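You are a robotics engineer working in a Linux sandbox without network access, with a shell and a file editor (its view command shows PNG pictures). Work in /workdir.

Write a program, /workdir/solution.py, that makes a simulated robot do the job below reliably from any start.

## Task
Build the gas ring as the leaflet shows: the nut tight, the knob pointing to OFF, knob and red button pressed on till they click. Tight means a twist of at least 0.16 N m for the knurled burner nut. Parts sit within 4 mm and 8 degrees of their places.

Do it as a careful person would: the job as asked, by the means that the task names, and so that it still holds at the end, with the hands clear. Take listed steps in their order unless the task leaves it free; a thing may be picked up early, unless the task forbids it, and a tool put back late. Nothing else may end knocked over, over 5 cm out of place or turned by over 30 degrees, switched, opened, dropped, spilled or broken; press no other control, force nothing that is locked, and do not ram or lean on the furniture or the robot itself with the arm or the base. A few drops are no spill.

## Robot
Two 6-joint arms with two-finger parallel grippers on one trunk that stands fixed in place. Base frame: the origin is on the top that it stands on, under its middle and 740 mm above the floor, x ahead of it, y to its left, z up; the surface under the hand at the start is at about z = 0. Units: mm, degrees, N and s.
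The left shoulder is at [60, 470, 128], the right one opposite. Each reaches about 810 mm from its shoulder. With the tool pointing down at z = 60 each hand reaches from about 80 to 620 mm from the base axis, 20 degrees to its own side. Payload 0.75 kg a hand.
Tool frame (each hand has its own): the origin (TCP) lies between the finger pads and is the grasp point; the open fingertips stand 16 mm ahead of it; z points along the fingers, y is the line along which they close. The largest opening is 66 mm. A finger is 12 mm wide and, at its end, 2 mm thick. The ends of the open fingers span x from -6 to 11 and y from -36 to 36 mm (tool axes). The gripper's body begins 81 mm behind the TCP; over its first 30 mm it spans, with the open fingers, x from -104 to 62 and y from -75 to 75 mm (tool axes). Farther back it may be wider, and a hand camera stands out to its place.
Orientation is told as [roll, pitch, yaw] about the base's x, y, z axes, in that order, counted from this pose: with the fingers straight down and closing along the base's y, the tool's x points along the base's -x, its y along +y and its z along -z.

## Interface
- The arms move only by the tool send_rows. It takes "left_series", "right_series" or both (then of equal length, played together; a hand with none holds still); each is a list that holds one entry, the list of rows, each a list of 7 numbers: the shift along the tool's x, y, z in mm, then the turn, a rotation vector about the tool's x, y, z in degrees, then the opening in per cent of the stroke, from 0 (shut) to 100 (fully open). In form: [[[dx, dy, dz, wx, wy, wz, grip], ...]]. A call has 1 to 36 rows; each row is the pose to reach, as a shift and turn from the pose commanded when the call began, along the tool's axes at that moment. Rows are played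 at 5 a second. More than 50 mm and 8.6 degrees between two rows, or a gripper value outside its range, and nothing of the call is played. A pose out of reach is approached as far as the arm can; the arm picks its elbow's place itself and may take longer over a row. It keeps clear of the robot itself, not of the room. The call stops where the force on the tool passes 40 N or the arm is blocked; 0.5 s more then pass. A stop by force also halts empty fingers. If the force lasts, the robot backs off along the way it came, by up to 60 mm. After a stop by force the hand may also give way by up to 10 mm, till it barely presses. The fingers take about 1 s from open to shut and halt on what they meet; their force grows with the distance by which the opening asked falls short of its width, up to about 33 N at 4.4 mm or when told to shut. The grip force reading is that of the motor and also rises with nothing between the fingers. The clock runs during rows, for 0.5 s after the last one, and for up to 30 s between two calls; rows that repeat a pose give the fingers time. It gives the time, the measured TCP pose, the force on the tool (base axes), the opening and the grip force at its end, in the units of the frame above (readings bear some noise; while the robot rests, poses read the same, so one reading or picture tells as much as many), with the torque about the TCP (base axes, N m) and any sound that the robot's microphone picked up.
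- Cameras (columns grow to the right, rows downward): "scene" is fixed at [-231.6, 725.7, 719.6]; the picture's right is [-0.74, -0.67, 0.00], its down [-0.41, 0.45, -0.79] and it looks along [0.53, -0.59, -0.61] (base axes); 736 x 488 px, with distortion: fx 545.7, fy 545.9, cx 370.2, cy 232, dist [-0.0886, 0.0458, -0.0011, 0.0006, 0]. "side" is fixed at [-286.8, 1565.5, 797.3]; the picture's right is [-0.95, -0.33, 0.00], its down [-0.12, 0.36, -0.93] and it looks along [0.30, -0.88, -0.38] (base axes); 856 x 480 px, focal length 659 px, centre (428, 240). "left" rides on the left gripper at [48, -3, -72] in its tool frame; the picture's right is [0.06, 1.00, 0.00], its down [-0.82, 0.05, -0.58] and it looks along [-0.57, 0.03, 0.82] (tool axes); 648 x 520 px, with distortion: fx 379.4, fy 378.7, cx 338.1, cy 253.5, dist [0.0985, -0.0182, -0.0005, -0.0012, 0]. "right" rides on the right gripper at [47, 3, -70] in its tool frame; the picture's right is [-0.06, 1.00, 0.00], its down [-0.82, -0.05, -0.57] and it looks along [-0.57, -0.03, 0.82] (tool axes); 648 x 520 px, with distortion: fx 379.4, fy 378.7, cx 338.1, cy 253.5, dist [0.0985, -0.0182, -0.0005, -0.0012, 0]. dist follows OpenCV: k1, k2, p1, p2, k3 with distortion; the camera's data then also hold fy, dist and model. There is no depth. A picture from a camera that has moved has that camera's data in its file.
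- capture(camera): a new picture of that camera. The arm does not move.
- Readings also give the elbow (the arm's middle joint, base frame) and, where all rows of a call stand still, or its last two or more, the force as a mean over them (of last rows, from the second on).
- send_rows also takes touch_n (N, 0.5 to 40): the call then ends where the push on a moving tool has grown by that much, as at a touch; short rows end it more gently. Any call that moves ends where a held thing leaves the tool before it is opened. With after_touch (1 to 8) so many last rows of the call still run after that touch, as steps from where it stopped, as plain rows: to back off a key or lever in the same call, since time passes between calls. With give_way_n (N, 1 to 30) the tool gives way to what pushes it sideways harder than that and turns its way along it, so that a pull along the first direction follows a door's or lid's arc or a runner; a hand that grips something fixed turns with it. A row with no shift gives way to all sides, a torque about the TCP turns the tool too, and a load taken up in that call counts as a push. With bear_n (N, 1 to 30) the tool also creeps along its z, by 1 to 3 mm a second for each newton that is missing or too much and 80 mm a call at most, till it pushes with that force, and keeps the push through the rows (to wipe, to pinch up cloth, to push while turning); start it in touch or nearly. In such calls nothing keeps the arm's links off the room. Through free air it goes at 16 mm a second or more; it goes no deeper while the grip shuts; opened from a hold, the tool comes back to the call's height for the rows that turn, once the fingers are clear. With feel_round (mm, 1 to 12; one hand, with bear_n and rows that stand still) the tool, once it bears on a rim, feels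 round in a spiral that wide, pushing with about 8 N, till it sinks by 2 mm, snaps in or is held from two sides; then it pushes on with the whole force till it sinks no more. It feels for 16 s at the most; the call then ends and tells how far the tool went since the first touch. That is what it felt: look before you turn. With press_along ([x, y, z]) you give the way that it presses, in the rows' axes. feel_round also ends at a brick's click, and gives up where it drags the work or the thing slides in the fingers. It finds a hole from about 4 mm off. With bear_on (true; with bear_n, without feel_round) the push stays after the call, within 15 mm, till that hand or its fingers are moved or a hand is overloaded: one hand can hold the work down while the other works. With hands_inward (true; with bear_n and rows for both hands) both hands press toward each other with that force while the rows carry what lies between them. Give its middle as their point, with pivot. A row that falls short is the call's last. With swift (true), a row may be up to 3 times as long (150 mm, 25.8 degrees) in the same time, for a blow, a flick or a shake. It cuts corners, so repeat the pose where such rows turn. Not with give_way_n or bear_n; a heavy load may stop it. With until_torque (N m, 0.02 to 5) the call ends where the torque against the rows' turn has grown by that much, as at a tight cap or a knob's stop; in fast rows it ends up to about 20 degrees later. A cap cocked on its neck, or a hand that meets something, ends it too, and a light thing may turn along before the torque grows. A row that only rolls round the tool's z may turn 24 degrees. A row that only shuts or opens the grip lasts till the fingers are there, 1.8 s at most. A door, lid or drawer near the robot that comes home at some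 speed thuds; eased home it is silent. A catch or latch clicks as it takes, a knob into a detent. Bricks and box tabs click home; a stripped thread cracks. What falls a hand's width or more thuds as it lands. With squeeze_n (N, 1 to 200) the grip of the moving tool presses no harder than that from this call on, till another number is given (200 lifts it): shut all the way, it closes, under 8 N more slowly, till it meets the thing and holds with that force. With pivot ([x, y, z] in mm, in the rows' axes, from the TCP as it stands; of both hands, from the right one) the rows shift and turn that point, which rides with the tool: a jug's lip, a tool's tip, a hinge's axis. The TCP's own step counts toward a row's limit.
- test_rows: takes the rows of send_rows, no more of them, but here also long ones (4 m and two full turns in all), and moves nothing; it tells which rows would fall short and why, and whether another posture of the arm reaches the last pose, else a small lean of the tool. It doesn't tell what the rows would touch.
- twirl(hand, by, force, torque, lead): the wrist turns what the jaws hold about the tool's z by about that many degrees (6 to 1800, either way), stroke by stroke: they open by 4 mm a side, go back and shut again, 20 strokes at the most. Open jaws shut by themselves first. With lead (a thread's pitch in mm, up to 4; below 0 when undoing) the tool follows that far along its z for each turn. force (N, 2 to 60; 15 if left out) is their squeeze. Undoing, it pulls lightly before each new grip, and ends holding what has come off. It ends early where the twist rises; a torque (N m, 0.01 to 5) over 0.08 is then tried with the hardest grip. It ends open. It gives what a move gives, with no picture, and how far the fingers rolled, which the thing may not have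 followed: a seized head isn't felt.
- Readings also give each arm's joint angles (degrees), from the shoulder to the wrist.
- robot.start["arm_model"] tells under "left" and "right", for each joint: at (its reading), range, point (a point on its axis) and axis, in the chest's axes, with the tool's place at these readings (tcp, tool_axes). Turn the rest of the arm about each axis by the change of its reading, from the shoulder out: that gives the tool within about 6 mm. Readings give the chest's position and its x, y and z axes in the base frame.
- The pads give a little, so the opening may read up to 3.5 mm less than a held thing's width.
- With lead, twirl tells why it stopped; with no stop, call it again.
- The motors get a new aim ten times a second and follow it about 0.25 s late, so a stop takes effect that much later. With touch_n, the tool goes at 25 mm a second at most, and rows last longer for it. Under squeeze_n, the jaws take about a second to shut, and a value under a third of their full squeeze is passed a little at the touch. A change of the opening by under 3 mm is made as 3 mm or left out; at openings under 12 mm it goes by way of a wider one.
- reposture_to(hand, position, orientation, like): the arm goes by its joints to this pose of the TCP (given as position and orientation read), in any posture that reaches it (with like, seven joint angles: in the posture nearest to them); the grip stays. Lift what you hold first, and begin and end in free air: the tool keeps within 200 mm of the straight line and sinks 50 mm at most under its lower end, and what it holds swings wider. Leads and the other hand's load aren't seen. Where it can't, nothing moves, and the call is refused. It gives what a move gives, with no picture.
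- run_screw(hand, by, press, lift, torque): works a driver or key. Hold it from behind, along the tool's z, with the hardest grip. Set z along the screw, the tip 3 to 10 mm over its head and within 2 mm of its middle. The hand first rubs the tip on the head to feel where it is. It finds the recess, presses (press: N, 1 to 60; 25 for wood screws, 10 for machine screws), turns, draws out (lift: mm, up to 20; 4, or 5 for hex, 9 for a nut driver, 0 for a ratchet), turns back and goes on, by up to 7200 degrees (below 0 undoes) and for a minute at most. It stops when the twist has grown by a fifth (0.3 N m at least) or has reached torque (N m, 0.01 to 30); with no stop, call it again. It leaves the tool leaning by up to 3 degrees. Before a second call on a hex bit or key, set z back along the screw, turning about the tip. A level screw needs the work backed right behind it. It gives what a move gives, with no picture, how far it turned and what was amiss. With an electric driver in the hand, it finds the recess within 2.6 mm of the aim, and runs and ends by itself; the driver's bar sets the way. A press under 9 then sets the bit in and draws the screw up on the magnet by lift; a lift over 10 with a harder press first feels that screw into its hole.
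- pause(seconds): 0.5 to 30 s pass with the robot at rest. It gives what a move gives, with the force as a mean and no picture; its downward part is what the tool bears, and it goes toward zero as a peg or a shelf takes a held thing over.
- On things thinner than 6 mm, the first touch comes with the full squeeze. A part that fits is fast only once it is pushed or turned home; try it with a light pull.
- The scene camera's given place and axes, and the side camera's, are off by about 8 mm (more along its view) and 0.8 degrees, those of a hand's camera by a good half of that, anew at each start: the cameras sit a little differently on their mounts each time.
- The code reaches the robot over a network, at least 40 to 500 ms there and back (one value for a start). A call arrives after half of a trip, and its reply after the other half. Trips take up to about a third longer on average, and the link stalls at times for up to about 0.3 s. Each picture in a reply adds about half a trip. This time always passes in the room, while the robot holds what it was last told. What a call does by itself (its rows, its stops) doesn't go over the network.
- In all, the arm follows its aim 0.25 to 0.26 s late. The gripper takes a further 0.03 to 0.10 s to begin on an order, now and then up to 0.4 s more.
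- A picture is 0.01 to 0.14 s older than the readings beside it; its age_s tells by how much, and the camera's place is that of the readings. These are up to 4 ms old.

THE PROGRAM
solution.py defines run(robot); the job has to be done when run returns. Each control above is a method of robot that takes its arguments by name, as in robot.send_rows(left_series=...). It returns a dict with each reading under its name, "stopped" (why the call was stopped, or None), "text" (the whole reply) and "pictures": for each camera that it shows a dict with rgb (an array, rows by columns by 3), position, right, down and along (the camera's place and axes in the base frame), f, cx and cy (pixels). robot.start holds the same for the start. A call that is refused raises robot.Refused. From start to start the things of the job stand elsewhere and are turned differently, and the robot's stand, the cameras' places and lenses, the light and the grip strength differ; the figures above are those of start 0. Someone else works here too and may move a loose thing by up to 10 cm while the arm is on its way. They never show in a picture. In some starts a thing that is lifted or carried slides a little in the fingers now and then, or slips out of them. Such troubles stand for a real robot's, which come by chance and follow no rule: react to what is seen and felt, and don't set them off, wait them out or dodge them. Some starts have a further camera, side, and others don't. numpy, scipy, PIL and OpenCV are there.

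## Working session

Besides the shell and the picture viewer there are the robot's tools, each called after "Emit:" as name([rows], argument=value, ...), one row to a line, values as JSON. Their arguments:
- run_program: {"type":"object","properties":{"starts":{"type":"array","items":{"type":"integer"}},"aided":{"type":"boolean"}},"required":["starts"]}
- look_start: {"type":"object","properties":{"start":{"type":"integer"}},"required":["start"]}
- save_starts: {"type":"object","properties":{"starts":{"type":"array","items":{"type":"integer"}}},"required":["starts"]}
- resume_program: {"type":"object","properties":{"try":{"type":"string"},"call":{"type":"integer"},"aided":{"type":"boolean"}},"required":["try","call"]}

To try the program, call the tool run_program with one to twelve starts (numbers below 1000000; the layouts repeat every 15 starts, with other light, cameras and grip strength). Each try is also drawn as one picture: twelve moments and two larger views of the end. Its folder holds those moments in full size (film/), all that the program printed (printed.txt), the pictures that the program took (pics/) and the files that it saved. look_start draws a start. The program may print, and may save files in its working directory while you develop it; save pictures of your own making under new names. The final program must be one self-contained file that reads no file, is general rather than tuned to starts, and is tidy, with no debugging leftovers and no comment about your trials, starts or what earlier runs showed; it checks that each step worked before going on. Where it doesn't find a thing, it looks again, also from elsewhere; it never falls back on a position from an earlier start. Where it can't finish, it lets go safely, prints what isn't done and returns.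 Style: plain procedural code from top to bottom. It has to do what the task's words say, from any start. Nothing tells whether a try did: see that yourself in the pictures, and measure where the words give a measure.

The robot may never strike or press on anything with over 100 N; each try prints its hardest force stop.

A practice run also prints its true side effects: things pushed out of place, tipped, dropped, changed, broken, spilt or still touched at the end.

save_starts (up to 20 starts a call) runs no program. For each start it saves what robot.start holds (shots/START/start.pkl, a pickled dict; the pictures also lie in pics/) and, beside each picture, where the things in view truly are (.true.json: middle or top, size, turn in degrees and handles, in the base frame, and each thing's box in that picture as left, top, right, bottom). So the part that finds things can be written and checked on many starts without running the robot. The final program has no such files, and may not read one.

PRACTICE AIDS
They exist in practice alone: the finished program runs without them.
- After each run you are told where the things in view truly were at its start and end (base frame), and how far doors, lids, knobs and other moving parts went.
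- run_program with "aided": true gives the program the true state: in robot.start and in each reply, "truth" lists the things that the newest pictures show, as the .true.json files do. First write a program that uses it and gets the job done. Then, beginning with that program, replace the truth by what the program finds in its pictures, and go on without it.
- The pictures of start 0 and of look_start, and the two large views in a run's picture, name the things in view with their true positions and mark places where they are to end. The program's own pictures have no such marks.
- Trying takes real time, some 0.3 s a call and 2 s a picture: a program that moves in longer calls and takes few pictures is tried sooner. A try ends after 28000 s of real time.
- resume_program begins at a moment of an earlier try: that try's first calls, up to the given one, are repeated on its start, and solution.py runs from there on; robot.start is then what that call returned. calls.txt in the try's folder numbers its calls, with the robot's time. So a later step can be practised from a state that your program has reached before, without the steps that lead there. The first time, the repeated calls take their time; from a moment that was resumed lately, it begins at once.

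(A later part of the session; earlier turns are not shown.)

```bash
cd /workdir && cat src/6_*.py src/7_*.py
```

```text
# ---------------------------------------------------------------- calibration and survey

GRID = np.stack(np.meshgrid(np.arange(-150, 700, 3.0), np.arange(-680, 680, 3.0), indexing="ij"), -1)
SIGHT_LINE = pose((48, 0, -72)) @ pitch(-18)  # from the hand camera past the fingertips, in the tool's axes
ARM_SPREAD = [2.5, 1.2, 1.2, 4, 2.5, 4] + [4, 4, 8, 0.5, 0.5, 0.5]  # joint offsets, then the camera's seat
CALIBRATION_SPREAD = np.array(ARM_SPREAD * 2 + [1e4] * 6)
STAND_VIEWS = [(0, 300, -10, 22), (0, 280, 45, 25), (-110, 230, 60, 18), (-120, 190, 0, 18), (-80, 240, -60, 18),
               (0, 280, -50, 22), (0, 290, 0, 48)]  # (x on the stand, distance, bearing, slant)
TABLE_VIEWS = [(330, 200, 390, 0, 15), (450, 370, 400, 0, 15), (250, 430, 400, 0, 10), (110, 310, 390, 20, 8),
               (150, 170, 380, 0, 12)]  # (x, y on the hand's own side, distance, bearing, slant)


def viewpoint(hand, target, distance, turn=0.0, slant=18.0):
    """The tool pose whose camera looks at the target from a distance, slanted away from the shoulder."""
    facing = yaw(bearing(target - SHOULDER[hand]) + turn, target) @ pitch(-slant) @ FINGERS_DOWN
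    return facing @ rise(-distance) @ inv(SIGHT_LINE)


def view(hand, target, distance, turn=0.0, slant=18.0):
    """Takes a picture of the target from the nearest viewpoint that can be reached, or returns None."""
    choices = itertools.product((0, 10, 20, -10, 30), (0, 25, -25, 50, -50), (0, -30, 40))
    for more_slant, more_turn, farther in sorted(choices, key=lambda c: norm(np.array(c) / (10, 25, 30))):
        T = viewpoint(hand, np.array(target, float), distance + farther, turn + more_turn, slant + more_slant)
        if joint_room(hand, T) > 0 and clearance(T, job.arms[hand].opening, obstacles()) > 15 and travel(hand, T):
            return look(hand)
    return None


def top_view(shots, colour, height):
    """A map over GRID of how surely the level plane at that height has the colour; NaN where no shot sees it."""
    points = np.concatenate([GRID, np.full(GRID.shape[:2] + (1,), height)], -1).reshape(-1, 3)
    total, weights = np.zeros(len(points)), np.zeros(len(points))
    for shot in shots:
        local = apply(inv(camera_of(shot)), points)
        seen = in_picture(shot, local)
        column, row = np.round(project(shot.lens, local[seen])).astype(int).T
        weight = (300 / norm(local[seen], axis=1)) ** 4 * (1 if colour == "blue" else clearness(shot, points[seen]))
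        total[seen] += weight * likeness(shot, colour)[row, column]
        weights[seen] += weight
    return np.where(weights > 0.005, total / (weights + 1e-9), np.nan).reshape(GRID.shape[:2])


def patches(mask, join=1):
    """The connected patches of a mask over GRID as arrays of points, largest first."""
    count, labels = cv2.connectedComponents(cv2.dilate(np.uint8(mask), np.ones((join, join), np.uint8)))
    return sorted((GRID[mask & (labels == k)] for k in range(1, count)), key=len, reverse=True)


def sight_stand(shot, guesses):
    """The stand's pose in the camera's axes, searched around the guesses, or None."""
    T = max((slide_to_colours([shot], STAND, guess, 70) for guess in guesses), key=lambda found: found[1])[0]
    to_camera = inv(camera_of(shot))
    best = (0.55, None)
    for turn in (0, 4, -4):
        def place(x):
            return to_camera @ nudge(T @ yaw(turn), x, (0, 0, 50))
        x, agreement = fit([(shot, STAND, place, ())], [15, 15, 15, 5, 5, 5], (24, 16, 12, 8, 8, 5, 4, 3, 3))
        if agreement[0, 0] > best[0] and agreement[0, 1] > 150:
            best = (agreement[0, 0], place(x))
        if best[0] > 0.72:
            break
    return best[1]


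def find_stand(hand):
    """Looks over the table until the stand is found. Returns the shot and the stand's pose in its camera's axes."""
    for x, y, turn in [(290, 30, 0), (290, 30, 30), (300, 200, 0), (420, 50, 0), (170, 50, 0), (300, -120, 0)]:
        shot = view(hand, (x, side_of(hand) * y, 60), 380, side_of(hand) * turn, 25)
        blue = patches(top_view([shot], "blue", 60) > 0.5, 3) if shot else []
        if blue and len(blue[0]) > 500:
            centre = np.r_[cv2.minEnclosingCircle(np.float32(blue[0]))[0], MAT_TOP]
            M = sight_stand(shot, [yaw(angle, centre) for angle in range(0, 360, 10)])
            if M is not None:
                return shot, M
    raise Setback("the stand was not found")


def adopt(x):
    """Takes x as the calibration: both arms' errors, then the places of the stand and the mat."""
    for arm, errors in zip(job.arms.values(), x[:24].reshape(2, 12)):
        arm.offsets, arm.mount = errors[:6], arm.given_mount @ pose(errors[6:9], errors[9:])
    job.stand, job.mat = (yaw(angle, (px, py, MAT_TOP)) for px, py, angle in x[24:].reshape(2, 3))
    job.calibration = x


def calibrate_roughly(sightings):
    """Makes the calibration agree with the stand's poses as the cameras saw them, but for quarter turns."""
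    sightings = [(shot, nearest_turn(M, inv(camera_of(shot)) @ job.stand, 90)) for shot, M in sightings]

    def misses(x):
        adopt(x)
        steps = [step_between(M @ rise(150), inv(camera_of(shot)) @ job.stand @ rise(150)) for shot, M in sightings]
        return np.r_[np.ravel(np.array(steps) / (0.7, 0.7, 0.7, 0.2, 0.2, 0.2)), x / CALIBRATION_SPREAD]
    adopt(least_squares(misses, job.calibration, loss="soft_l1", f_scale=2, max_nfev=12,
                        x_scale=np.minimum(CALIBRATION_SPREAD, 5)).x)


def face_stand(shots):
    """But for its valve box, the stand looks alike from four sides; this takes the quarter turn that fits best."""
    def agreement(angle):
        matches = [match_edges(shot, STAND, inv(camera_of(shot)) @ job.stand @ yaw(angle), 4) for shot in shots]
        return np.concatenate([edges.found & (np.abs(edges.offsets) < 1.5) for edges in matches]).mean()
    note('face', np.array([agreement(a) for a in range(0, 360, 90)]))
    adopt(job.calibration + np.eye(30)[26] * max(range(0, 360, 90), key=agreement))


def calibrate_finely(shots):
    """Makes the calibration agree with the edges of the stand, the mat and the fingers in all shots."""
    green = np.concatenate([patch for patch in patches(top_view(shots, "mat", MAT_TOP) > 0.6) if len(patch) > 300])
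    middle, size, angle = cv2.minAreaRect(np.float32(green))
    x = np.r_[job.calibration[:27], middle, (angle + (0 if size[0] < size[1] else 90) + 90) % 180 - 90]
    adopt(x)

    def placing(shot, name):
        def place(step):
            adopt(x + step)
            return inv(camera_of(shot)) @ getattr(job, name) if name else inv(job.arms[shot.hand].mount)
        return place

    terms = [(shot, STAND, placing(shot, "stand"), ()) for shot in shots]
    terms += [(shot, MAT, placing(shot, "mat"), [(STAND, inv(camera_of(shot)) @ job.stand)]) for shot in shots]
    for hand in HANDS:
        for shot in [shot for shot in shots if shot.hand == hand][:3]:
            bare = SimpleNamespace(**{**vars(shot), "blocked": np.zeros_like(shot.blocked)})
            terms.append((bare, shape(*finger_solids(shot.width)), placing(shot, None), ()))
    step, agreement = fit(terms, CALIBRATION_SPREAD, (20, 10, 6, 4, 3, 2))
    adopt(x + step)
    note('calibration', pooled(agreement[:len(shots)]), np.sort([a for a, n in agreement[:len(shots)] if n > 150])[:4])
    if sum(share < 0.4 for share, count in agreement[:len(shots)] if count > 150) > 2:
        raise Setback("the pictures of the stand do not agree")


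def survey(hand, aside=0):
    """Pictures of the hand's own half of the table."""
    shots = [view(hand, (x, side_of(hand) * y, 10), distance, side_of(hand) * (turn + aside), slant + abs(aside) / 3)
             for x, y, distance, turn, slant in TABLE_VIEWS]
    return [shot for shot in shots if shot]


def calibrate():
    """Finds the errors of the arms' readings and of the cameras' seats, and where the stand and the mat are."""
    sightings, shots = [], []
    for hand in HANDS:
        sightings.append(find_stand(hand))
        if len(sightings) == 1:
            first = camera_of(sightings[0][0]) @ sightings[0][1]
            adopt(np.r_[np.zeros(24), first[:2, 3], bearing(first[:3, 0]), np.zeros(3)])
        calibrate_roughly(sightings)
        for along, distance, turn, slant in STAND_VIEWS:
            shot = view(hand, apply(job.stand, (along, 0, 45)), distance, side_of(hand) * turn, slant)
            M = sight_stand(shot, [job.stand]) if shot else None
            if M is not None:
                sightings.append((shot, M))
                calibrate_roughly(sightings)
        if sum(shot.hand == hand for shot, _ in sightings) < 4:
            raise Setback(f"the {hand} camera could not be calibrated")
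        face_stand([shot for shot, _ in sightings])
        shots += survey(hand)
    shots += [shot for shot, _ in sightings]
    calibrate_finely(shots)
    return shots
# ---------------------------------------------------------------- finding the parts

UPRIGHT, INVERTED, LYING = np.eye(4), pitch(180), pitch(90)
ON_ITS_SIDES = [pose(turn=(90, 0, 0)), pose(turn=(-90, 0, 0))]


def grasps(centre, spins, width, gap, tilts, beyond=(5, 2.5), ahead=3.0, cost=0.0, firm=True):
    """Ways to hold a part about a centre: the fingers close across `width`, along the part's y turned by a spin, and
    are tilted about that line; their tips reach `beyond` the centre. Shallow grasps cost more, and only firm ones
    serve for putting the part in."""
    return [SimpleNamespace(pose=yaw(spin, centre) @ pitch(tilt) @ FINGERS_DOWN @ pose((-ahead, 0, reach - 16)), firm=firm,
                            width=width, opening=min(width + 2 * gap, STROKE), cost=cost + (beyond[0] - reach) / 3)
            for spin in spins for tilt in tilts for reach in beyond]


ALL_ROUND, FROM_BELOW, SIDEWAYS = range(-180, 180, 10), range(75, 290, 15), (-120, -105, -90, -75, -60, 60, 75, 90, 105, 120)

# radii: the part's ring seen from above; symmetry: the turn after which it looks the same, 0 for any; rests: how it
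# may lie; seats: its places on the stand or the cross; entry and stop: how high over its seat it meets the mouth, and
# where it stops unless it is screwed or pressed; steepest: the tilt of the hand allowed there.
DRIP_RING = SimpleNamespace(
    name="drip ring", mesh=RING, colours=["steel"], radii=(60, 106), symmetry=0, rests=[UPRIGHT, INVERTED],
    grasps=grasps((61.6, 0, 12), (90, 270), 3, 8, (-10, 0, 10), (6, 4)) + grasps((76.5, 0, 5), (90, 270), 33, 8, [180]),
    seats=[rise(49)], entry=23, stop=0, steepest=12)
BURNER_CROSS = SimpleNamespace(
    name="cross", mesh=CROSS, colours=["rust"], radii=(0, 40), symmetry=90, rests=[UPRIGHT, INVERTED],
    grasps=grasps((0, 0, 10), [45], 52, 7, (-10, -5, 0, 5, 10, 170, 180, 190), (6, 4)),
    seats=[rise(36)], entry=17, stop=0, steepest=12)
BURNER_NUT = SimpleNamespace(
    name="nut", mesh=NUT, colours=["brass"], radii=(0, 14), symmetry=0, rests=[UPRIGHT, LYING, INVERTED],
    grasps=grasps((0, 0, 9), [0], 28.4, 7, ALL_ROUND, (6, 4, 2), 0),
    seats=[rise(56)], entry=14, stop=6, steepest=22)
BURNER_HEAD = SimpleNamespace(
    name="head", mesh=HEAD, colours=["grey", "black"], radii=(0, 16), symmetry=0, rests=[UPRIGHT, LYING, INVERTED],
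    grasps=grasps((0, 0, 21), [0], 30.6, 5, ALL_ROUND),
    seats=[pose(38 * heading(angle) + (0, 0, 8)) for angle in range(0, 360, 90)], entry=12, stop=0, steepest=25)
PAN_SUPPORT = SimpleNamespace(
    name="support", mesh=SUPPORT, colours=["black"], radii=(0, 11), symmetry=360,
    rests=[UPRIGHT, pitch(-28), *ON_ITS_SIDES],
    grasps=(grasps((-2, 0, 35), (0, 180), 8.6, 8, range(-45, 50, 5), (7, 4))
            + grasps((-45, 0, 38), (0, 180), 8.6, 8, [*range(-40, 50, 10), *range(140, 230, 20)], [4], cost=4, firm=False)
            + grasps((0, 0, 10), (90, 270), 19.8, 7, FROM_BELOW, (3, 1.5), firm=False)
            + grasps((0, 0, 8), (0, 180), 8.6, 8, FROM_BELOW, [5], cost=1, firm=False)
            + grasps((-28, 0, 37), (90, 270), 14.5, 7, SIDEWAYS, (3, 1.5), cost=3, firm=False)
            + grasps((-55, 0, 38.5), (90, 270), 11, 7, SIDEWAYS, (3, 1.5), cost=5, firm=False)),
    seats=[yaw(angle) @ pose((123.3, 0, 58.6)) for angle in SOCKET_ANGLES], entry=21.4, stop=0, steepest=46)
GAS_KNOB = SimpleNamespace(
    name="knob", mesh=KNOB, colours=["white"], radii=(0, 16), symmetry=360, rests=[UPRIGHT, *ON_ITS_SIDES, INVERTED],
    grasps=(grasps((0, 0, 20), (0, 180), 11.4, 8, range(-30, 35, 5), (5, 3))
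            + grasps((0, 0, 7), range(0, 360, 20), 30.3, 6, range(-30, 35, 10), [3], cost=2)
            + grasps((0, 0, 6), range(0, 360, 15), 30.3, 6, FROM_BELOW, [4])),
    seats=[pose((*KNOB_SPINDLE, 37.1))], entry=9, stop=2, steepest=32)
RED_BUTTON = SimpleNamespace(
    name="button", mesh=BUTTON, colours=["red"], radii=(0, 10), symmetry=0, rests=[UPRIGHT, LYING, INVERTED],
    grasps=grasps((0, 0, 11), [0], 18.3, 7, ALL_ROUND, (6, 3)) + grasps((0, 0, 5), [0], 18.3, 7, FROM_BELOW, (4, 2)),
    seats=[pose((*BUTTON_SPINDLE, 37.1))], entry=9, stop=2, steepest=32)
KINDS = [DRIP_RING, BURNER_CROSS, BURNER_NUT, BURNER_HEAD, PAN_SUPPORT, GAS_KNOB, RED_BUTTON]  # in the leaflet's order
PRESSED = (GAS_KNOB, RED_BUTTON)
RESTING, ASKEW = [5, 5, 2, 4, 4, 8], [8, 8, 8, 15, 15, 15]  # how far a part's pose may be from a first guess


def set_down(mesh, turned, place):
    """The mesh, turned so, resting on the mat or the table with its centre over the place."""
    T = pose(np.r_[place[:2], 0] - apply(turned, mesh.centre)) @ turned
    return rise(-above_ground(apply(T, mesh.cloud)).min()) @ T


def resting_ways(kind, place):
    """For each way in which a part may rest at a place, flat or over the mat's edge, its turns about the vertical."""
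    leans = [np.eye(4)]
    outside = off_the_mat(np.r_[place[:2], 0])
    for axis in (0, 1):
        if abs(outside[axis]) < kind.radii[1] + 8 and outside[1 - axis] < 10:
            outward = job.mat[:3, axis] * np.sign((np.r_[place[:2], 0] - job.mat[:3, 3]) @ job.mat[:3, axis])
            steepest = np.degrees(np.arctan2(MAT_TOP, 0.8 * kind.radii[1]))
            leans += [pose(turn=np.cross((0, 0, 1), outward) * steepest * share) for share in (0.55, 1)]
    for number, rest in enumerate(kind.rests):
        period = kind.symmetry if abs(rest[2, 2]) > 0.9 else 360
        for lean in leans if number == 0 else leans[:1]:
            yield [lean @ yaw(angle) @ rest for angle in np.arange(0, max(period, 1), 12)]


def screens_for(shot, but, base=None):
    """The things of known pose that may hide a part, or the base that it sits on, in a shot."""
    things = [(STAND, job.stand), (MAT_FITTINGS, job.mat)]
    things += [(part.kind.mesh, part.pose) for part in job.parts if (part.seat is not None or part.held) and part is not but]
    beside = other(shot.hand)
    if norm(tool(beside)[:3, 3] - home(beside)[:3, 3]) > 40:
        things.append((fingers(round(job.arms[beside].width, 1)), tool(beside)))
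    return [(mesh, inv(camera_of(shot)) @ T) for mesh, T in things if mesh is not base]


def fit_part(kind, shots, T, spread, but=None):
    """Fits a part near T to the shots. Tells its pose, the share of its edges that agree, and how its colours match."""
    mesh = kind.mesh
    terms = [(shot, mesh, lambda x, M=inv(camera_of(shot)): M @ nudge(T, x, mesh.centre), screens_for(shot, but))
             for shot in shots]
    x, agreement = fit_near_or_far(terms, spread)
    T = nudge(T, x, mesh.centre)
    matches = [match_colours(shot, mesh, T, 0) for shot in shots]
    votes, contrast = np.mean([(match.votes, match.contrast) for match in matches], axis=0)
    return SimpleNamespace(kind=kind, pose=T, agreement=pooled(agreement), votes=votes, contrast=contrast,
                           score=pooled(agreement) + contrast)


def measure(kind, shots, place, span, known=None):
    """The best pose of a part of this kind near a place, among all the ways it may lie, or None."""
    finds = [fit_part(kind, shots, known.pose, RESTING, known)] if known else []
    for turns in resting_ways(kind, place):
        tries = [slide_to_colours(shots, kind.mesh, set_down(kind.mesh, turned, place), span) for turned in turns]
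        for T, votes in sorted(tries, key=lambda found: -found[1])[:3]:
            if votes > 0.7 * max([found.votes for found in finds], default=0):
                finds.append(fit_part(kind, shots, T, RESTING, known))
    most = max([1.0] + [found.votes for found in finds])

    def merit(found):
        afloat = abs(above_ground(apply(found.pose, kind.mesh.cloud)).min())
        return found.votes / most + found.agreement + 0.05 * (found.pose[2, 2] > 0.8) - np.clip(afloat - 4, 0, 6) / 20

    best = max(finds, key=merit, default=None)
    return best if best and best.agreement > 0.4 and best.score > 0.9 else None


def measure_askew(kind, shots, place, known=None):
    """The same for a part that may lean on something in any way; this takes far longer."""
    count = {0: 200, 90: 500, 360: 1500}[kind.symmetry]
    turns = [pose(turn=turn) for turn in Rotation.random(count, random_state=0).as_rotvec(degrees=True)]
    tries = [slide_to_colours(shots, kind.mesh, pose(place) @ turned @ pose(-kind.mesh.centre), 36, level=False) for turned in turns]
    finds = [fit_part(kind, shots, T, ASKEW, known) for T, _ in sorted(tries, key=lambda found: -found[1])[:16]]
    best = fit_part(kind, shots, max(finds, key=lambda found: found.score).pose, ASKEW, known)
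    note('askew', np.array(sorted(f.score for f in finds))[::-1], best.agreement, best.contrast)
    return best if best.agreement > 0.55 and best.score > 1.05 else None


def best_shots(shots, point, count=3):
    """The shots that show a point and its surroundings best."""
    around = np.array([point + radius * heading(angle) for angle in range(0, 360, 45) for radius in (8, 18)])
    clear = np.array([clearness(shot, around) for shot in shots])
    merits = clear.mean(1) ** 3 * (clear.min(1) > 0) / [norm(camera_of(shot)[:3, 3] - point) ** 2 for shot in shots]
    return [shots[k] for k in np.argsort(-merits)[:count] if merits[k] > merits.max() / 6]


def likely_places(kind, shots, height):
    """Places where the shots show something of the kind's colour and size at that height, best first."""
    colour = np.nan_to_num(np.fmax.reduce([top_view(shots, name, height) for name in kind.colours]))
    ground = np.nan_to_num(top_view(shots, "mat", height) + top_view(shots, "wood", height))
    inner, outer = kind.radii
    distance = 3 * norm(np.indices((81, 81)) - 40, axis=0)
    on, around = (distance >= inner) & (distance <= outer), (distance > outer + 3) & (distance < outer + 14)
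    response = cv2.filter2D(colour, -1, on / on.sum()) - 0.4 * cv2.filter2D(colour + 1 - ground, -1, around / around.sum())
    peaks = (response == cv2.dilate(response, np.ones((9, 9), np.uint8))) & (response > 0.08) & job.table
    return [np.r_[place, height] for place in GRID[peaks][np.argsort(-response[peaks])]]


def core_of(part):
    """Points inside a part."""
    return apply(part.pose, 0.8 * part.kind.mesh.cloud[::5] + 0.2 * part.kind.mesh.centre)


def distance_to(points, parts, stand=True):
    """How near the points come to one of these parts, or to the stand."""
    clouds = [apply(job.stand, STAND.cloud)] * stand + [apply(part.pose, part.kind.mesh.cloud) for part in parts]
    return cKDTree(points).query(np.concatenate([np.zeros((0, 3)), *clouds]), distance_upper_bound=50)[0].min(initial=50)


def middle_of(part):
    return apply(part.pose, part.kind.mesh.centre)


def on_table(point):
    cell = np.round((point[:2] - GRID[0, 0]) / 3).astype(int)
    return (cell >= 0).all() and (cell < job.table.shape).all() and job.table[tuple(cell)]


def find_all(shots, kinds, known):
    """The parts of these kinds that the shots show on the table besides the known ones, the plainest first."""
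    finds, apart = [], []
    for kind in kinds:
        heights = {round(0.8 * np.ptp(apply(rest, kind.mesh.vertices)[:, 2]) / 10) * 10 + 4 for rest in kind.rests}
        for place in [place for height in heights for place in likely_places(kind, shots, height)[:5 + 4 * len(kind.seats)]]:
            seeing = best_shots(shots, place)
            if seeing and distance_to(place[None], known + [found for found in finds if found.score > 1.3]) > 12:
                finds += filter(None, [measure(kind, seeing, place, 45 if kind is PAN_SUPPORT else 15)])
    for found in sorted(finds, key=lambda found: -found.score):
        if on_table(middle_of(found)) and distance_to(core_of(found), known + apart) > 4:
            apart.append(found)
    return [SimpleNamespace(kind=found.kind, pose=found.pose, held=False, seat=None, clicked=False, refused=[], found=found)
            for found in apart]


def missing(kind):
    return sum(part.kind is kind for part in job.parts) < len(kind.seats)


def take_stock(shots):
    """Adds the parts that the shots show to those that are known."""
    for part in find_all(shots, list(filter(missing, KINDS)), job.parts):
        if missing(part.kind):
            job.parts.append(part)


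def map_table(shots):
    """Marks the free table top and enters the leaflet, the wall and the mat's holders as obstacles."""
    ground = np.nan_to_num(top_view(shots, "wood", 0)) + np.nan_to_num(top_view(shots, "mat", MAT_TOP))
    top = np.concatenate([patch for patch in patches(ground > 0.5) if len(patch) > 1000])
    near, far = np.percentile(top[:, 0], [0.2, 99.8])
    job.table = (GRID[..., 0] > near) & (GRID[..., 0] < far)
    for x, y, radius in [(0, 0, 55)] + [(x, y, 108) for x, y, _ in SHOULDER.values()]:
        job.table &= norm(GRID - (x, y), axis=2) > radius
    job.scenery = [shape(block("other", far, far + 1, -700, 700, 0, 400)).cloud[::40],
                   apply(job.mat, np.r_[MAT_FITTINGS.cloud, MAT_BORDER])]
    behind = job.table & (off_the_mat(np.dstack([GRID, ground]))[..., 0] > 0) & (GRID[..., 0] > job.mat[0, 3])
    paper = patches(behind & (np.fmax(top_view(shots, "white", 0), top_view(shots, "steel", 0)) > 0.5) & (ground < 0.3))
    if paper and len(paper[0]) > 1500:
        foot = np.percentile(paper[0][:, 0], 0.5)
        sides = np.percentile(paper[0][paper[0][:, 0] < foot + 25, 1], [0, 100])
        job.scenery.append(shape(block("other", 0, 1, *sides, 0, 330, pitch(35, (foot, 0, 0)))).cloud[::8])
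        job.table &= ~((GRID[..., 0] > foot) & (np.abs(GRID[..., 1] - sides.mean()) < np.ptp(sides) / 2 + 10))
```

```bash
cd /workdir && cat src/8_*.py src/9_*.py
```

```text
# ---------------------------------------------------------------- choosing how to move a part

BACK_OFF = 65  # how far the hand stays back from a grasp to look at the part
ROUNDABOUT = 100  # the cost of a grasp from which the part has to be put down and taken anew
ATTITUDES = np.array([yaw(a) @ pitch(b) @ yaw(c) for a in range(0, 360, 20) for b in range(10, 180, 20)
                      for c in range(0, 360, 20)])


def tilt_of(T):
    """How far a tool pose, or a stack of them, leans from pointing down."""
    return np.degrees(np.arccos(np.clip(-T[..., 2, 2], -1, 1)))


def turns_of(kind, T):
    """The poses in which a part looks as it does in T."""
    return np.array([T @ yaw(angle) for angle in range(0, 360, kind.symmetry or 10)])


def base_of(kind):
    """The mesh and the pose of what a part of this kind sits on."""
    if kind is BURNER_HEAD:
        return CROSS, next(part.pose for part in job.parts if part.kind is BURNER_CROSS)
    return STAND, job.stand


def strain(hand, tools):
    """What it costs the arm to work at each of these tool poses; infinite where it cannot."""
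    room = np.min([joint_room(hand, T) for T in (tools, tools @ rise(-BACK_OFF), rise(55) @ tools)], axis=0)
    stretch = np.maximum(60 - joints_for(hand, tools)[..., 2], 0)
    return np.where(room > 0, (tilt_of(tools) / 25) ** 2 + (np.maximum(25 - room, 0) / 12) ** 2 + (stretch / 7) ** 2, np.inf)


def crowding(T, opening, cloud, room=clearance):
    """What it costs that the hand has little room on its way in to T; infinite where it has none."""
    gap = 5
    for back in (0, 25, BACK_OFF):
        gap = min(gap, room(T @ rise(-back), opening, cloud) - back / 8)
        if gap < -0.5:
            return np.inf
    return ((5 - gap) / 3) ** 2


def holds(hand, part, T, choice, steepest=60):
    """The ways, cheapest first, in which a hand can hold a part that lies as T with one of the grasps in `choice`."""
    poses, cloud, found = turns_of(part.kind, T), obstacles(part), []
    distance = norm(cloud - apply(T, part.kind.mesh.centre), axis=1)
    near = distance < part.kind.radii[1] + 70
    cloud = np.r_[cloud[near], cloud[~near & (distance < 400)][::7]]
    for grasp in choice:
        tools = poses @ grasp.pose
        costs = strain(hand, tools) + grasp.cost
        found += [SimpleNamespace(hand=hand, grasp=grasp, pose=poses[k],
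                                  cost=costs[k] + crowding(tools[k], grasp.opening, cloud))
                  for k in np.nonzero(np.isfinite(costs) & (tilt_of(tools) < steepest))[0]]
    return sorted((hold for hold in found if np.isfinite(hold.cost)), key=lambda hold: hold.cost)


def placings(hand, part, goal, choice, slack=0):
    """The holds with which a hand can put a part in at the goal."""
    return holds(hand, part, goal, [grasp for grasp in choice if grasp.firm], part.kind.steepest + slack)


def one_per_grasp(found):
    """The cheapest of these holds for each grasp, cheapest first."""
    return sorted({id(hold.grasp): hold for hold in found[::-1]}.values(), key=lambda hold: hold.cost)


def workable(hold, refused):
    """Whether the hand can get to a hold and lift the part without meeting the robot's own body. `refused` gathers
    the tool poses that have come to nothing, so that the like are not tried again."""
    hand, T = hold.hand, hold.pose @ hold.grasp.pose
    if any(hand == known and norm(step_between(T, P)) < 14 for known, P in refused):
        return False
    if (min(norm(T[:2, 3] - axis[:2]) for axis in (*SHOULDER.values(), np.zeros(2))) > 220
            or accepted(hand, [*swing(hand, tool(hand), T @ rise(-BACK_OFF), 220), T, rise(-6) @ T, rise(55) @ T])):
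        return True
    refused.append((hand, T))
    return False


def second_grasp(kind, first, leaves):
    """The cheapest grasp among the holds in `leaves` that a hand can take while the other has the first grasp, with
    its cost; the grasp is None if there is none."""
    giver, best = hand_cloud(first.pose, first.width), (ROUNDABOUT, None)
    turns = turns_of(kind, np.eye(4))[::1 if kind.symmetry else 3]
    options = [(leave, T) for leave in one_per_grasp(leaves) for T in turns @ leave.grasp.pose
               if T[:3, 2] @ first.pose[:3, 2] < 0.4]
    for leave, T in options[:120]:
        cost = leave.cost if leave.cost < best[0] and gap_to(T, leave.grasp.width, giver) > 1.5 else np.inf
        if cost < best[0]:
            cost += 3 * crowding(T, leave.grasp.opening + 3, giver, gap_to)
        if cost < best[0]:
            cost += 3 * crowding(first.pose, first.opening, hand_cloud(T, leave.grasp.width), gap_to)
        if cost < best[0]:
            best = (cost, SimpleNamespace(**{**vars(leave.grasp), "pose": T}))
    return best


def meeting_pose(giver, first, second):
    """A pose in free air at which one hand can offer a part with the first grasp and the other take it, or None."""
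    cloud, best = obstacles()[::3], (np.inf, None)
    for height, y, x in itertools.product((140, 180, 220, 260), (230, 120, 0, -120, -230), (240, 330)):
        poses = pose((x, y * side_of(giver), height)) @ ATTITUDES
        costs = strain(giver, poses @ first.pose) + strain(other(giver), poses @ second.pose) + (height - y / 4) / 40
        for k in np.argsort(costs)[:8]:
            if costs[k] < best[0] and all(clearance(poses[k] @ grasp.pose @ rise(-back), STROKE, cloud) > 25
                                          for grasp in (first, second) for back in (0, BACK_OFF)):
                best = (costs[k], poses[k])
    return best[1]


def first_hold(part, goal):
    """How to pick a part up so that it can be put at the goal: by the same hand, else by the other one, else at all."""
    kind, refused = part.kind, list(part.refused)
    takes = {hand: holds(hand, part, part.pose, kind.grasps) for hand in HANDS}
    leaves = {hand: placings(hand, part, goal, kind.grasps) for hand in HANDS}
    rest = {(leave.hand, id(leave.grasp)): leave.cost for hand in HANDS for leave in one_per_grasp(leaves[hand])}
    for most in (20, np.inf):
        options = [(take.cost + rest.get((hand, id(take.grasp)), ROUNDABOUT), take) for hand in HANDS for take in takes[hand]]
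        for cost, take in sorted(options, key=lambda option: option[0]):
            if cost < most and workable(take, refused):
                note('plan', most, take.hand, cost, tilt_of(take.pose @ take.grasp.pose))
                return take
        for take in one_per_grasp(takes["left"])[:100] + one_per_grasp(takes["right"])[:100]:
            key = (take.hand, id(take.grasp))
            rest[key] = min(rest.get(key, np.inf), 10 + second_grasp(kind, take.grasp, leaves[other(take.hand)])[0])
    part.refused = []
    raise Setback(f"there is no way to take the {kind.name} as it lies")
# ---------------------------------------------------------------- taking and placing

HOVER = 30  # how high over the mouth of its seat a part arrives
PADS = (3, 0, 10)  # where the fingers press, in the tool's axes
SLIDING = [3, 0.6, 3, 1, 6, 0.8]  # how far a part may shift and turn in the fingers, in the tool's axes
SLIPS = [(0, 0, along, 0, turn) for along, turn in [(0, 12), (0, -12), (6, 0), (0, 26), (0, -26), (6, 15), (6, -15)]]


def watch(hand, target, avoid):
    """Takes a hand to where its camera sees the target from the side of the other hand's fingers, clear of that hand
    and of the tool pose to avoid. Returns whether it got there."""
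    closing = tool(other(hand))[:3, 1]
    cloud = np.r_[obstacles()[::3], arm_cloud(other(hand)), hand_cloud(avoid, STROKE)]
    options = []
    for distance, turn, slant in itertools.product((210, 250, 290), range(-90, 91, 15), (45, 55, 65)):
        T = viewpoint(hand, target, distance, turn, slant)
        aside = np.degrees(np.arccos(abs((T @ SIGHT_LINE)[:3, 2] @ closing)))
        room = joint_room(hand, T)
        if room > 3 and clearance(T, STROKE, cloud) > 25:
            options.append(((aside / 35) ** 2 + distance / 100 + (turn / 70) ** 2 + (max(20 - room, 0) / 12) ** 2, T))
    return any(go(hand, T) for _, T in sorted(options, key=lambda option: option[0])[:4])


def squared(seating, grasp):
    """A part's pose in the tool's axes once the fingers have centred it and pressed it square."""
    slide = step_between(pose(PADS), seating @ grasp.pose @ pose(PADS))
    return nudge(pose(PADS), slide * (1, 0, 1, 0, 1, 0)) @ inv(grasp.pose @ pose(PADS))


def sight(part, hands, spread, seat=None):
    """Fits a part, and what it is to sit on, to new pictures; the first hand is the one that handles it and the spread
    is along its tool's axes. Updates the part's pose. Returns how well it fits, with the pose of its seat."""
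    kind, shots, T = part.kind, [look(hand) for hand in hands], tool(hands[0])
    local = squared(inv(T) @ part.pose, job.arms[hands[0]].grasp) if part.held else inv(T) @ part.pose
    pivot = apply(inv(local), PADS) if part.held else kind.mesh.centre
    base_mesh, base = base_of(kind)
    spread = [*spread, 1, 1, 1, 0.3, 0.3, 0.3, 2, 2, 1, 0.2, 0.2, 1.5]  # the part, the second camera, the base

    def to_camera(shot, x):
        return inv(camera_of(shot) if shot is shots[0] else nudge(camera_of(shot), x[6:12]))

    def part_at(x):
        return T @ nudge(local, x[:6], pivot)

    def base_at(x):
        return nudge(base, x[12:], seat[:3, 3])

    terms = [(shot, kind.mesh, lambda x, shot=shot: to_camera(shot, x) @ part_at(x), screens_for(shot, part)) for shot in shots]
    x, agreement = fit_near_or_far(terms, spread, other_starts=SLIPS * part.held)
    if seat is not None:
        terms += [(shot, base_mesh, lambda x, shot=shot: to_camera(shot, x) @ base_at(x),
                   [(kind.mesh, place(x)), *screens_for(shot, part, base_mesh)]) for shot, _, place, _ in terms]
        x, agreement = fit_near_or_far(terms, spread, x)
    for (shot, mesh, place, screens), each in zip(terms, agreement): note(None, shot=shot, mesh=mesh, M=place(x), screens=screens, tag=f'{kind.name} {each}', base=mesh is base_mesh)
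    part.pose = part_at(x)
    if part.held:
        job.arms[hands[0]].seating = inv(T) @ part.pose
    seen = SimpleNamespace(agreement=pooled(agreement[:len(shots)]))
    if seat is not None:
        seen.goal = nearest_turn(base_at(x) @ seat, part.pose, kind.symmetry)
        seen.base_agreement = pooled(agreement[len(shots):])
        seen.miss = step_between(seen.goal, part.pose)
        if seen.base_agreement > 0.5:
            follow_base(base_mesh, base, base_at(x))
    note('sight', [s.n for s in shots], x[:6], x[6:9], x[12:] if seat is not None else '', agreement[:, 0], agreement[:, 1].astype(int), 'miss', getattr(seen, 'miss', ''))
    tell(part)
    return seen


def follow_base(mesh, known, seen):
    """Takes note of where the stand or the cross was seen; what sits on it has moved along."""
    change = yaw(bearing(seen[:3, 0]), np.r_[seen[:2, 3], known[2, 3]]) @ inv(yaw(bearing(known[:3, 0]), known[:3, 3]))
    for part in job.parts:
        if part.seat is not None and (mesh is STAND or part.kind in (BURNER_CROSS, BURNER_HEAD)):
            part.pose = change @ part.pose
    if mesh is STAND:
        job.stand = change @ job.stand


def close_on(part, hand, grasp, expected, spread):
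    """From its place back from the grasp, the hand looks at the part, goes in and shuts on it."""
    kind = part.kind
    for back in (22, 0):
        shot = look(hand)
        found = fit_part(kind, [shot], expected, spread, but=part)
        note('before grip', step_between(expected, found.pose), found.agreement, found.contrast, shot=shot, mesh=kind.mesh, M=inv(camera_of(shot)) @ found.pose)
        if found.agreement < 0.35 or found.contrast < 0.1:
            move(hand, expected @ grasp.pose @ rise(-BACK_OFF), 10)
            raise Setback(f"the {kind.name} is not where it was")
        expected = found.pose
        T = expected @ grasp.pose
        move(hand, T @ rise(-back - 4), 6, grasp.opening, free=back > 0)
        arrived = settle(hand, T @ rise(-back), 1.5 if back else 1.0)
    width = grip(hand, 0, squeeze_n=200) if arrived else STROKE
    note('grip', width, step_between(T, tool(hand)))
    if abs(width - grasp.width + 0.4) > min(3.5, 0.5 * grasp.width):
        withdraw(hand, grasp.opening)
        raise Setback(f"the fingers have not closed on the {kind.name}")
    return squared(inv(tool(hand)) @ expected, grasp)


def take_over(hand, part, grasp, seating):
    arm = job.arms[hand]
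    arm.load, arm.grasp, arm.seating, part.held = part, grasp, seating, True


def present_grasp(hand):
    """The grasp as it is now that the part has settled in the fingers."""
    arm = job.arms[hand]
    return SimpleNamespace(**{**vars(arm.grasp), "pose": inv(arm.seating)})


def withdraw(hand, opening):
    """Opens the fingers and backs away along them."""
    grip(hand, opening)
    T = tool(hand)
    move(hand, T @ rise(-25), 6, free=False)
    move(hand, T @ rise(-BACK_OFF), 15)
    grip(hand, STROKE)


def let_go(hand):
    arm = job.arms[hand]
    arm.load.held, arm.load = False, None
    withdraw(hand, arm.grasp.opening)


def pick(part, hold):
    """Takes the part and lifts it. Returns the hand."""
    hand, T = hold.hand, hold.pose @ hold.grasp.pose
    part.refused.append((hand, T))
    if not travel(hand, T @ rise(-BACK_OFF)):
        raise Setback(f"the {hand} hand cannot get to the {part.kind.name}")
    take_over(hand, part, hold.grasp, close_on(part, hand, hold.grasp, hold.pose, [3, 3, 1.5, 1, 1, 2]))
    part.refused, part.clicked = [], False
    in_holder = part.kind is PAN_SUPPORT and part.pose[2, 2] > 0.95
    move(hand, pose(part.pose[:3, 2] * 25 if in_holder else (0, 0, 10)) @ tool(hand), 5, free=False)
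    move(hand, rise(30 if in_holder else 40) @ tool(hand), 10)
    return hand


def pass_over(giver, goal):
    """Passes the held part to the other hand, which takes it so that it can put it at the goal."""
    part, taker = job.arms[giver].load, other(giver)
    kind, first = part.kind, present_grasp(giver)
    leaves = placings(taker, part, goal, kind.grasps)
    second = second_grasp(kind, first, leaves)[1]
    T = meeting_pose(giver, first, second) if second else None
    if T is None or not travel(giver, T @ first.pose) or not go(taker, part.pose @ second.pose @ rise(-BACK_OFF - 40)):
        set_aside(giver)
        raise Setback(f"the {kind.name} cannot be passed to the {taker} hand")
    sight(part, (giver, taker), SLIDING)
    second = second_grasp(kind, present_grasp(giver), leaves)[1] or second
    if not go(taker, part.pose @ second.pose @ rise(-BACK_OFF)):
        raise Setback(f"the {taker} hand cannot get to the {kind.name}")
    seating = close_on(part, taker, second, part.pose, [2, 2, 1.5, 1, 1, 1])
    job.arms[giver].load = None
    take_over(taker, part, second, seating)
    withdraw(giver, first.opening)


def carry(hand, seat):
    """Brings the held part over its seat, in the other hand if need be. Returns the hand that holds it there."""
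    part = job.arms[hand].load
    kind = part.kind
    goal = base_of(kind)[1] @ seat
    for _ in range(3):
        for leave in placings(hand, part, goal, [present_grasp(hand)], 6)[:3]:
            if travel(hand, rise(kind.entry + HOVER) @ leave.pose @ leave.grasp.pose):
                return hand
        pass_over(hand, goal)
        hand = other(hand)
    raise Setback(f"the {kind.name} cannot be brought to its place")


def descend(hand, kind, goal, spiral):
    """Lowers the tool toward the goal. If the part stops at the mouth of its seat, it aims anew, then feels round."""
    def height():
        return step_between(goal, tool(hand))[2]

    for _ in range(3):
        if not arrive_from_above(hand, rise(kind.entry + 2.5) @ goal, 0.4):
            raise Setback(f"the {kind.name} cannot be lined up with its place")
        where(hand, goal, 'over')
        move(hand, rise(max(kind.entry - 7, kind.stop - 1)) @ goal, 3, free=False)
        where(hand, goal, 'mouth')
        if height() < kind.entry - 2.5 or norm(step_between(goal, tool(hand))[:2]) < 0.9:
            break
    if height() > kind.entry - 2.5:
        bear_down(hand, 6, feel_round=spiral)
        where(hand, goal, 'felt')
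    if norm(step_between(goal, tool(hand))[:2]) < 5 and height() < kind.entry - 2:
        if height() > kind.stop + 1:
            move(hand, rise(kind.stop - 1 - height()) @ tool(hand), 3, free=False)
            where(hand, goal, 'down')
        if height() > kind.stop + 3:
            bear_down(hand, 6, 8)
            where(hand, goal, 'borne')


def insert(hand, seat):
    """Lowers the held part into its seat, watched by both cameras, until it is seen to be in. Returns the hands that
    watch it."""
    arm, part = job.arms[hand], job.arms[hand].load
    kind = part.kind
    mouth = (rise(kind.entry + 12) @ base_of(kind)[1] @ seat)[:3, 3]
    hands = (hand, other(hand)) if watch(other(hand), mouth, rise(-kind.entry - HOVER) @ tool(hand)) else (hand,)

    def aim():
        seen = sight(part, hands, SLIDING, seat)
        if seen.agreement < 0.4 or seen.base_agreement < 0.42:
            raise Setback(f"the {kind.name} or its place cannot be made out")
        if norm(seen.miss[3:]) > 10 and not placings(hand, part, seen.goal, [present_grasp(hand)], 6):
            raise Setback(f"the {kind.name} has turned in the fingers")
        return seen.goal @ inv(arm.seating)

    for attempt in range(4):
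        move(hand, rise(kind.entry + 11) @ aim(), 6)
        descend(hand, kind, aim(), 3 + attempt)
        seen = sight(part, hands, SLIDING, seat)
        if seen.miss[2] < min(kind.stop + 4, kind.entry - 2) and norm(seen.miss[:2]) < 7:
            return hands
        move(hand, rise(max(kind.entry + 14 - seen.miss[2], 10)) @ tool(hand), 5, free=False)
    raise Setback(f"the {kind.name} does not go in")


def press_home(part):
    """Pushes a part down its spindle with the shut fingertips, harder and harder, until it clicks."""
    kind, clicks, refused = part.kind, job.clicks, []
    touches = grasps((0, 0, kind.mesh.vertices[:, 2].max()), range(0, kind.symmetry or 1, 15), 0, 0, range(-20, 21, 5), [0], 3.6)
    ways = sorted((hold for hand in HANDS for hold in holds(hand, part, part.pose, touches)), key=lambda hold: hold.cost)
    hold = next((hold for hold in ways if workable(hold, refused)), None)
    if hold is None or not travel(hold.hand, rise(30) @ hold.pose @ hold.grasp.pose):
        raise Setback(f"no hand can get to the {kind.name} to press it")
    hand, arm, touch = hold.hand, job.arms[hold.hand], inv(part.pose) @ hold.pose @ hold.grasp.pose
    T = rise(kind.stop) @ sight(part, [hand], [1.5, 1.5, 0.5, 1, 1, 1], *kind.seats).goal @ touch
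    grip(hand, 0)
    if arrive_from_above(hand, rise(5) @ T, 0.7):
        move(hand, T, 2, free=False)
        where(hand, T, 'touch')
        while job.clicks == clicks and arm.force[2] < 37 and norm(step_between(T, tool(hand))[:3]) < 9:
            if not push_more(hand, np.r_[0.3 * arm.force[:2], -4])["done"]:
                break
            where(hand, T, 'pressed')
    move(hand, rise(30) @ T, 5, free=False)
    withdraw(hand, STROKE)
    part.clicked = job.clicks > clicks
    if not part.clicked:
        raise Setback(f"the {kind.name} has not clicked")


def tighten(nut):
    """Runs the nut down its stud stroke by stroke with a light grip, then twists it tight with a hard one."""
    def grasp_at(hand, angle):
        T = yaw(0, nut.pose[:3, 3]) @ rise(21) @ FINGERS_DOWN
        return T @ yaw(angle + job.arms[hand].offsets[5] - joints_for(hand, T)[5])

    hand = max(HANDS, key=lambda hand: joint_room(hand, grasp_at(hand, 0)))
    if not travel(hand, grasp_at(hand, -150) @ rise(-BACK_OFF)):
        raise Setback("no hand can get to the nut")
    snug, tight = False, 0
    for stroke in range(18):
        begin = -40 if snug else -150
        roll(hand, begin)
        shot = look(hand)
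        nut.pose = fit_part(BURNER_NUT, [shot], nut.pose, [1.5, 1.5, 2, 0.3, 0.3, 0.1], but=nut).pose
        note('nut', (inv(job.stand) @ nut.pose)[:3, 3], shot=shot, mesh=NUT, M=inv(camera_of(shot)) @ nut.pose)
        tell(nut)
        if stroke == 0:
            move(hand, grasp_at(hand, begin) @ rise(-4), 6, 42)
        settle(hand, grasp_at(hand, begin), 0.7)
        if abs(grip(hand, 0, squeeze_n=200 if snug else 12) - 28) > 3.5:
            break
        if snug:
            snug = not roll(hand, begin + 50, 3, until_torque=0.22)
            if snug:
                roll(hand, job.arms[hand].command[5] + 20, 3)
                tight += 1
        else:
            move(hand, rise(-1.5) @ tool(hand), free=False)
            snug = not roll(hand, 150, until_torque=0.1)
        note('stroke', snug, tight, job.arms[hand].joints[5])
        grip(hand, 42, squeeze_n=200)
        if tight == 2:
            break
    withdraw(hand, 42)
    if tight < 2 or sight(nut, [hand], [2, 2, 2, 1, 1, 0.1], *BURNER_NUT.seats).miss[2] > 3:
        raise Setback("the nut has not come tight")


def set_aside(hand):
    """Puts the held part down on a free spot of the table, if possible in a way in which it stays."""
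    part, grasp = job.arms[hand].load, present_grasp(hand)
    kind, tree = part.kind, cKDTree(obstacles()[:, :2])
    spots = GRID[::10, ::10][job.table[::10, ::10]]
    spots = spots[tree.query(spots)[0] > norm(kind.mesh.vertices - kind.mesh.centre, axis=1).max() + 20]
    spots = spots[np.argsort(norm(spots - (290, 260 * side_of(hand)), axis=1))]
    move(hand, rise(40) @ tool(hand), 6, free=False)
    rests = [*kind.rests[kind is PAN_SUPPORT:], pose(turn=turn_of(FINGERS_DOWN @ inv(grasp.pose)))]

    def ways():
        for spot, rest, gap in itertools.product(spots[:24:4], rests, (0, 3, 6)):
            poses = [rise(gap) @ set_down(kind.mesh, yaw(angle) @ rest, spot) for angle in range(0, 360, 45)]
            yield from sorted((hold for T in poses for hold in holds(hand, part, T, [grasp])), key=lambda hold: hold.cost)[:1]

    for hold in itertools.islice(ways(), 8):
        if travel(hand, rise(40) @ hold.pose @ grasp.pose):
            move(hand, hold.pose @ grasp.pose, 4, free=False)
            return let_go(hand)
    raise Unfinished(f"there is no room to put the {kind.name} down")
```

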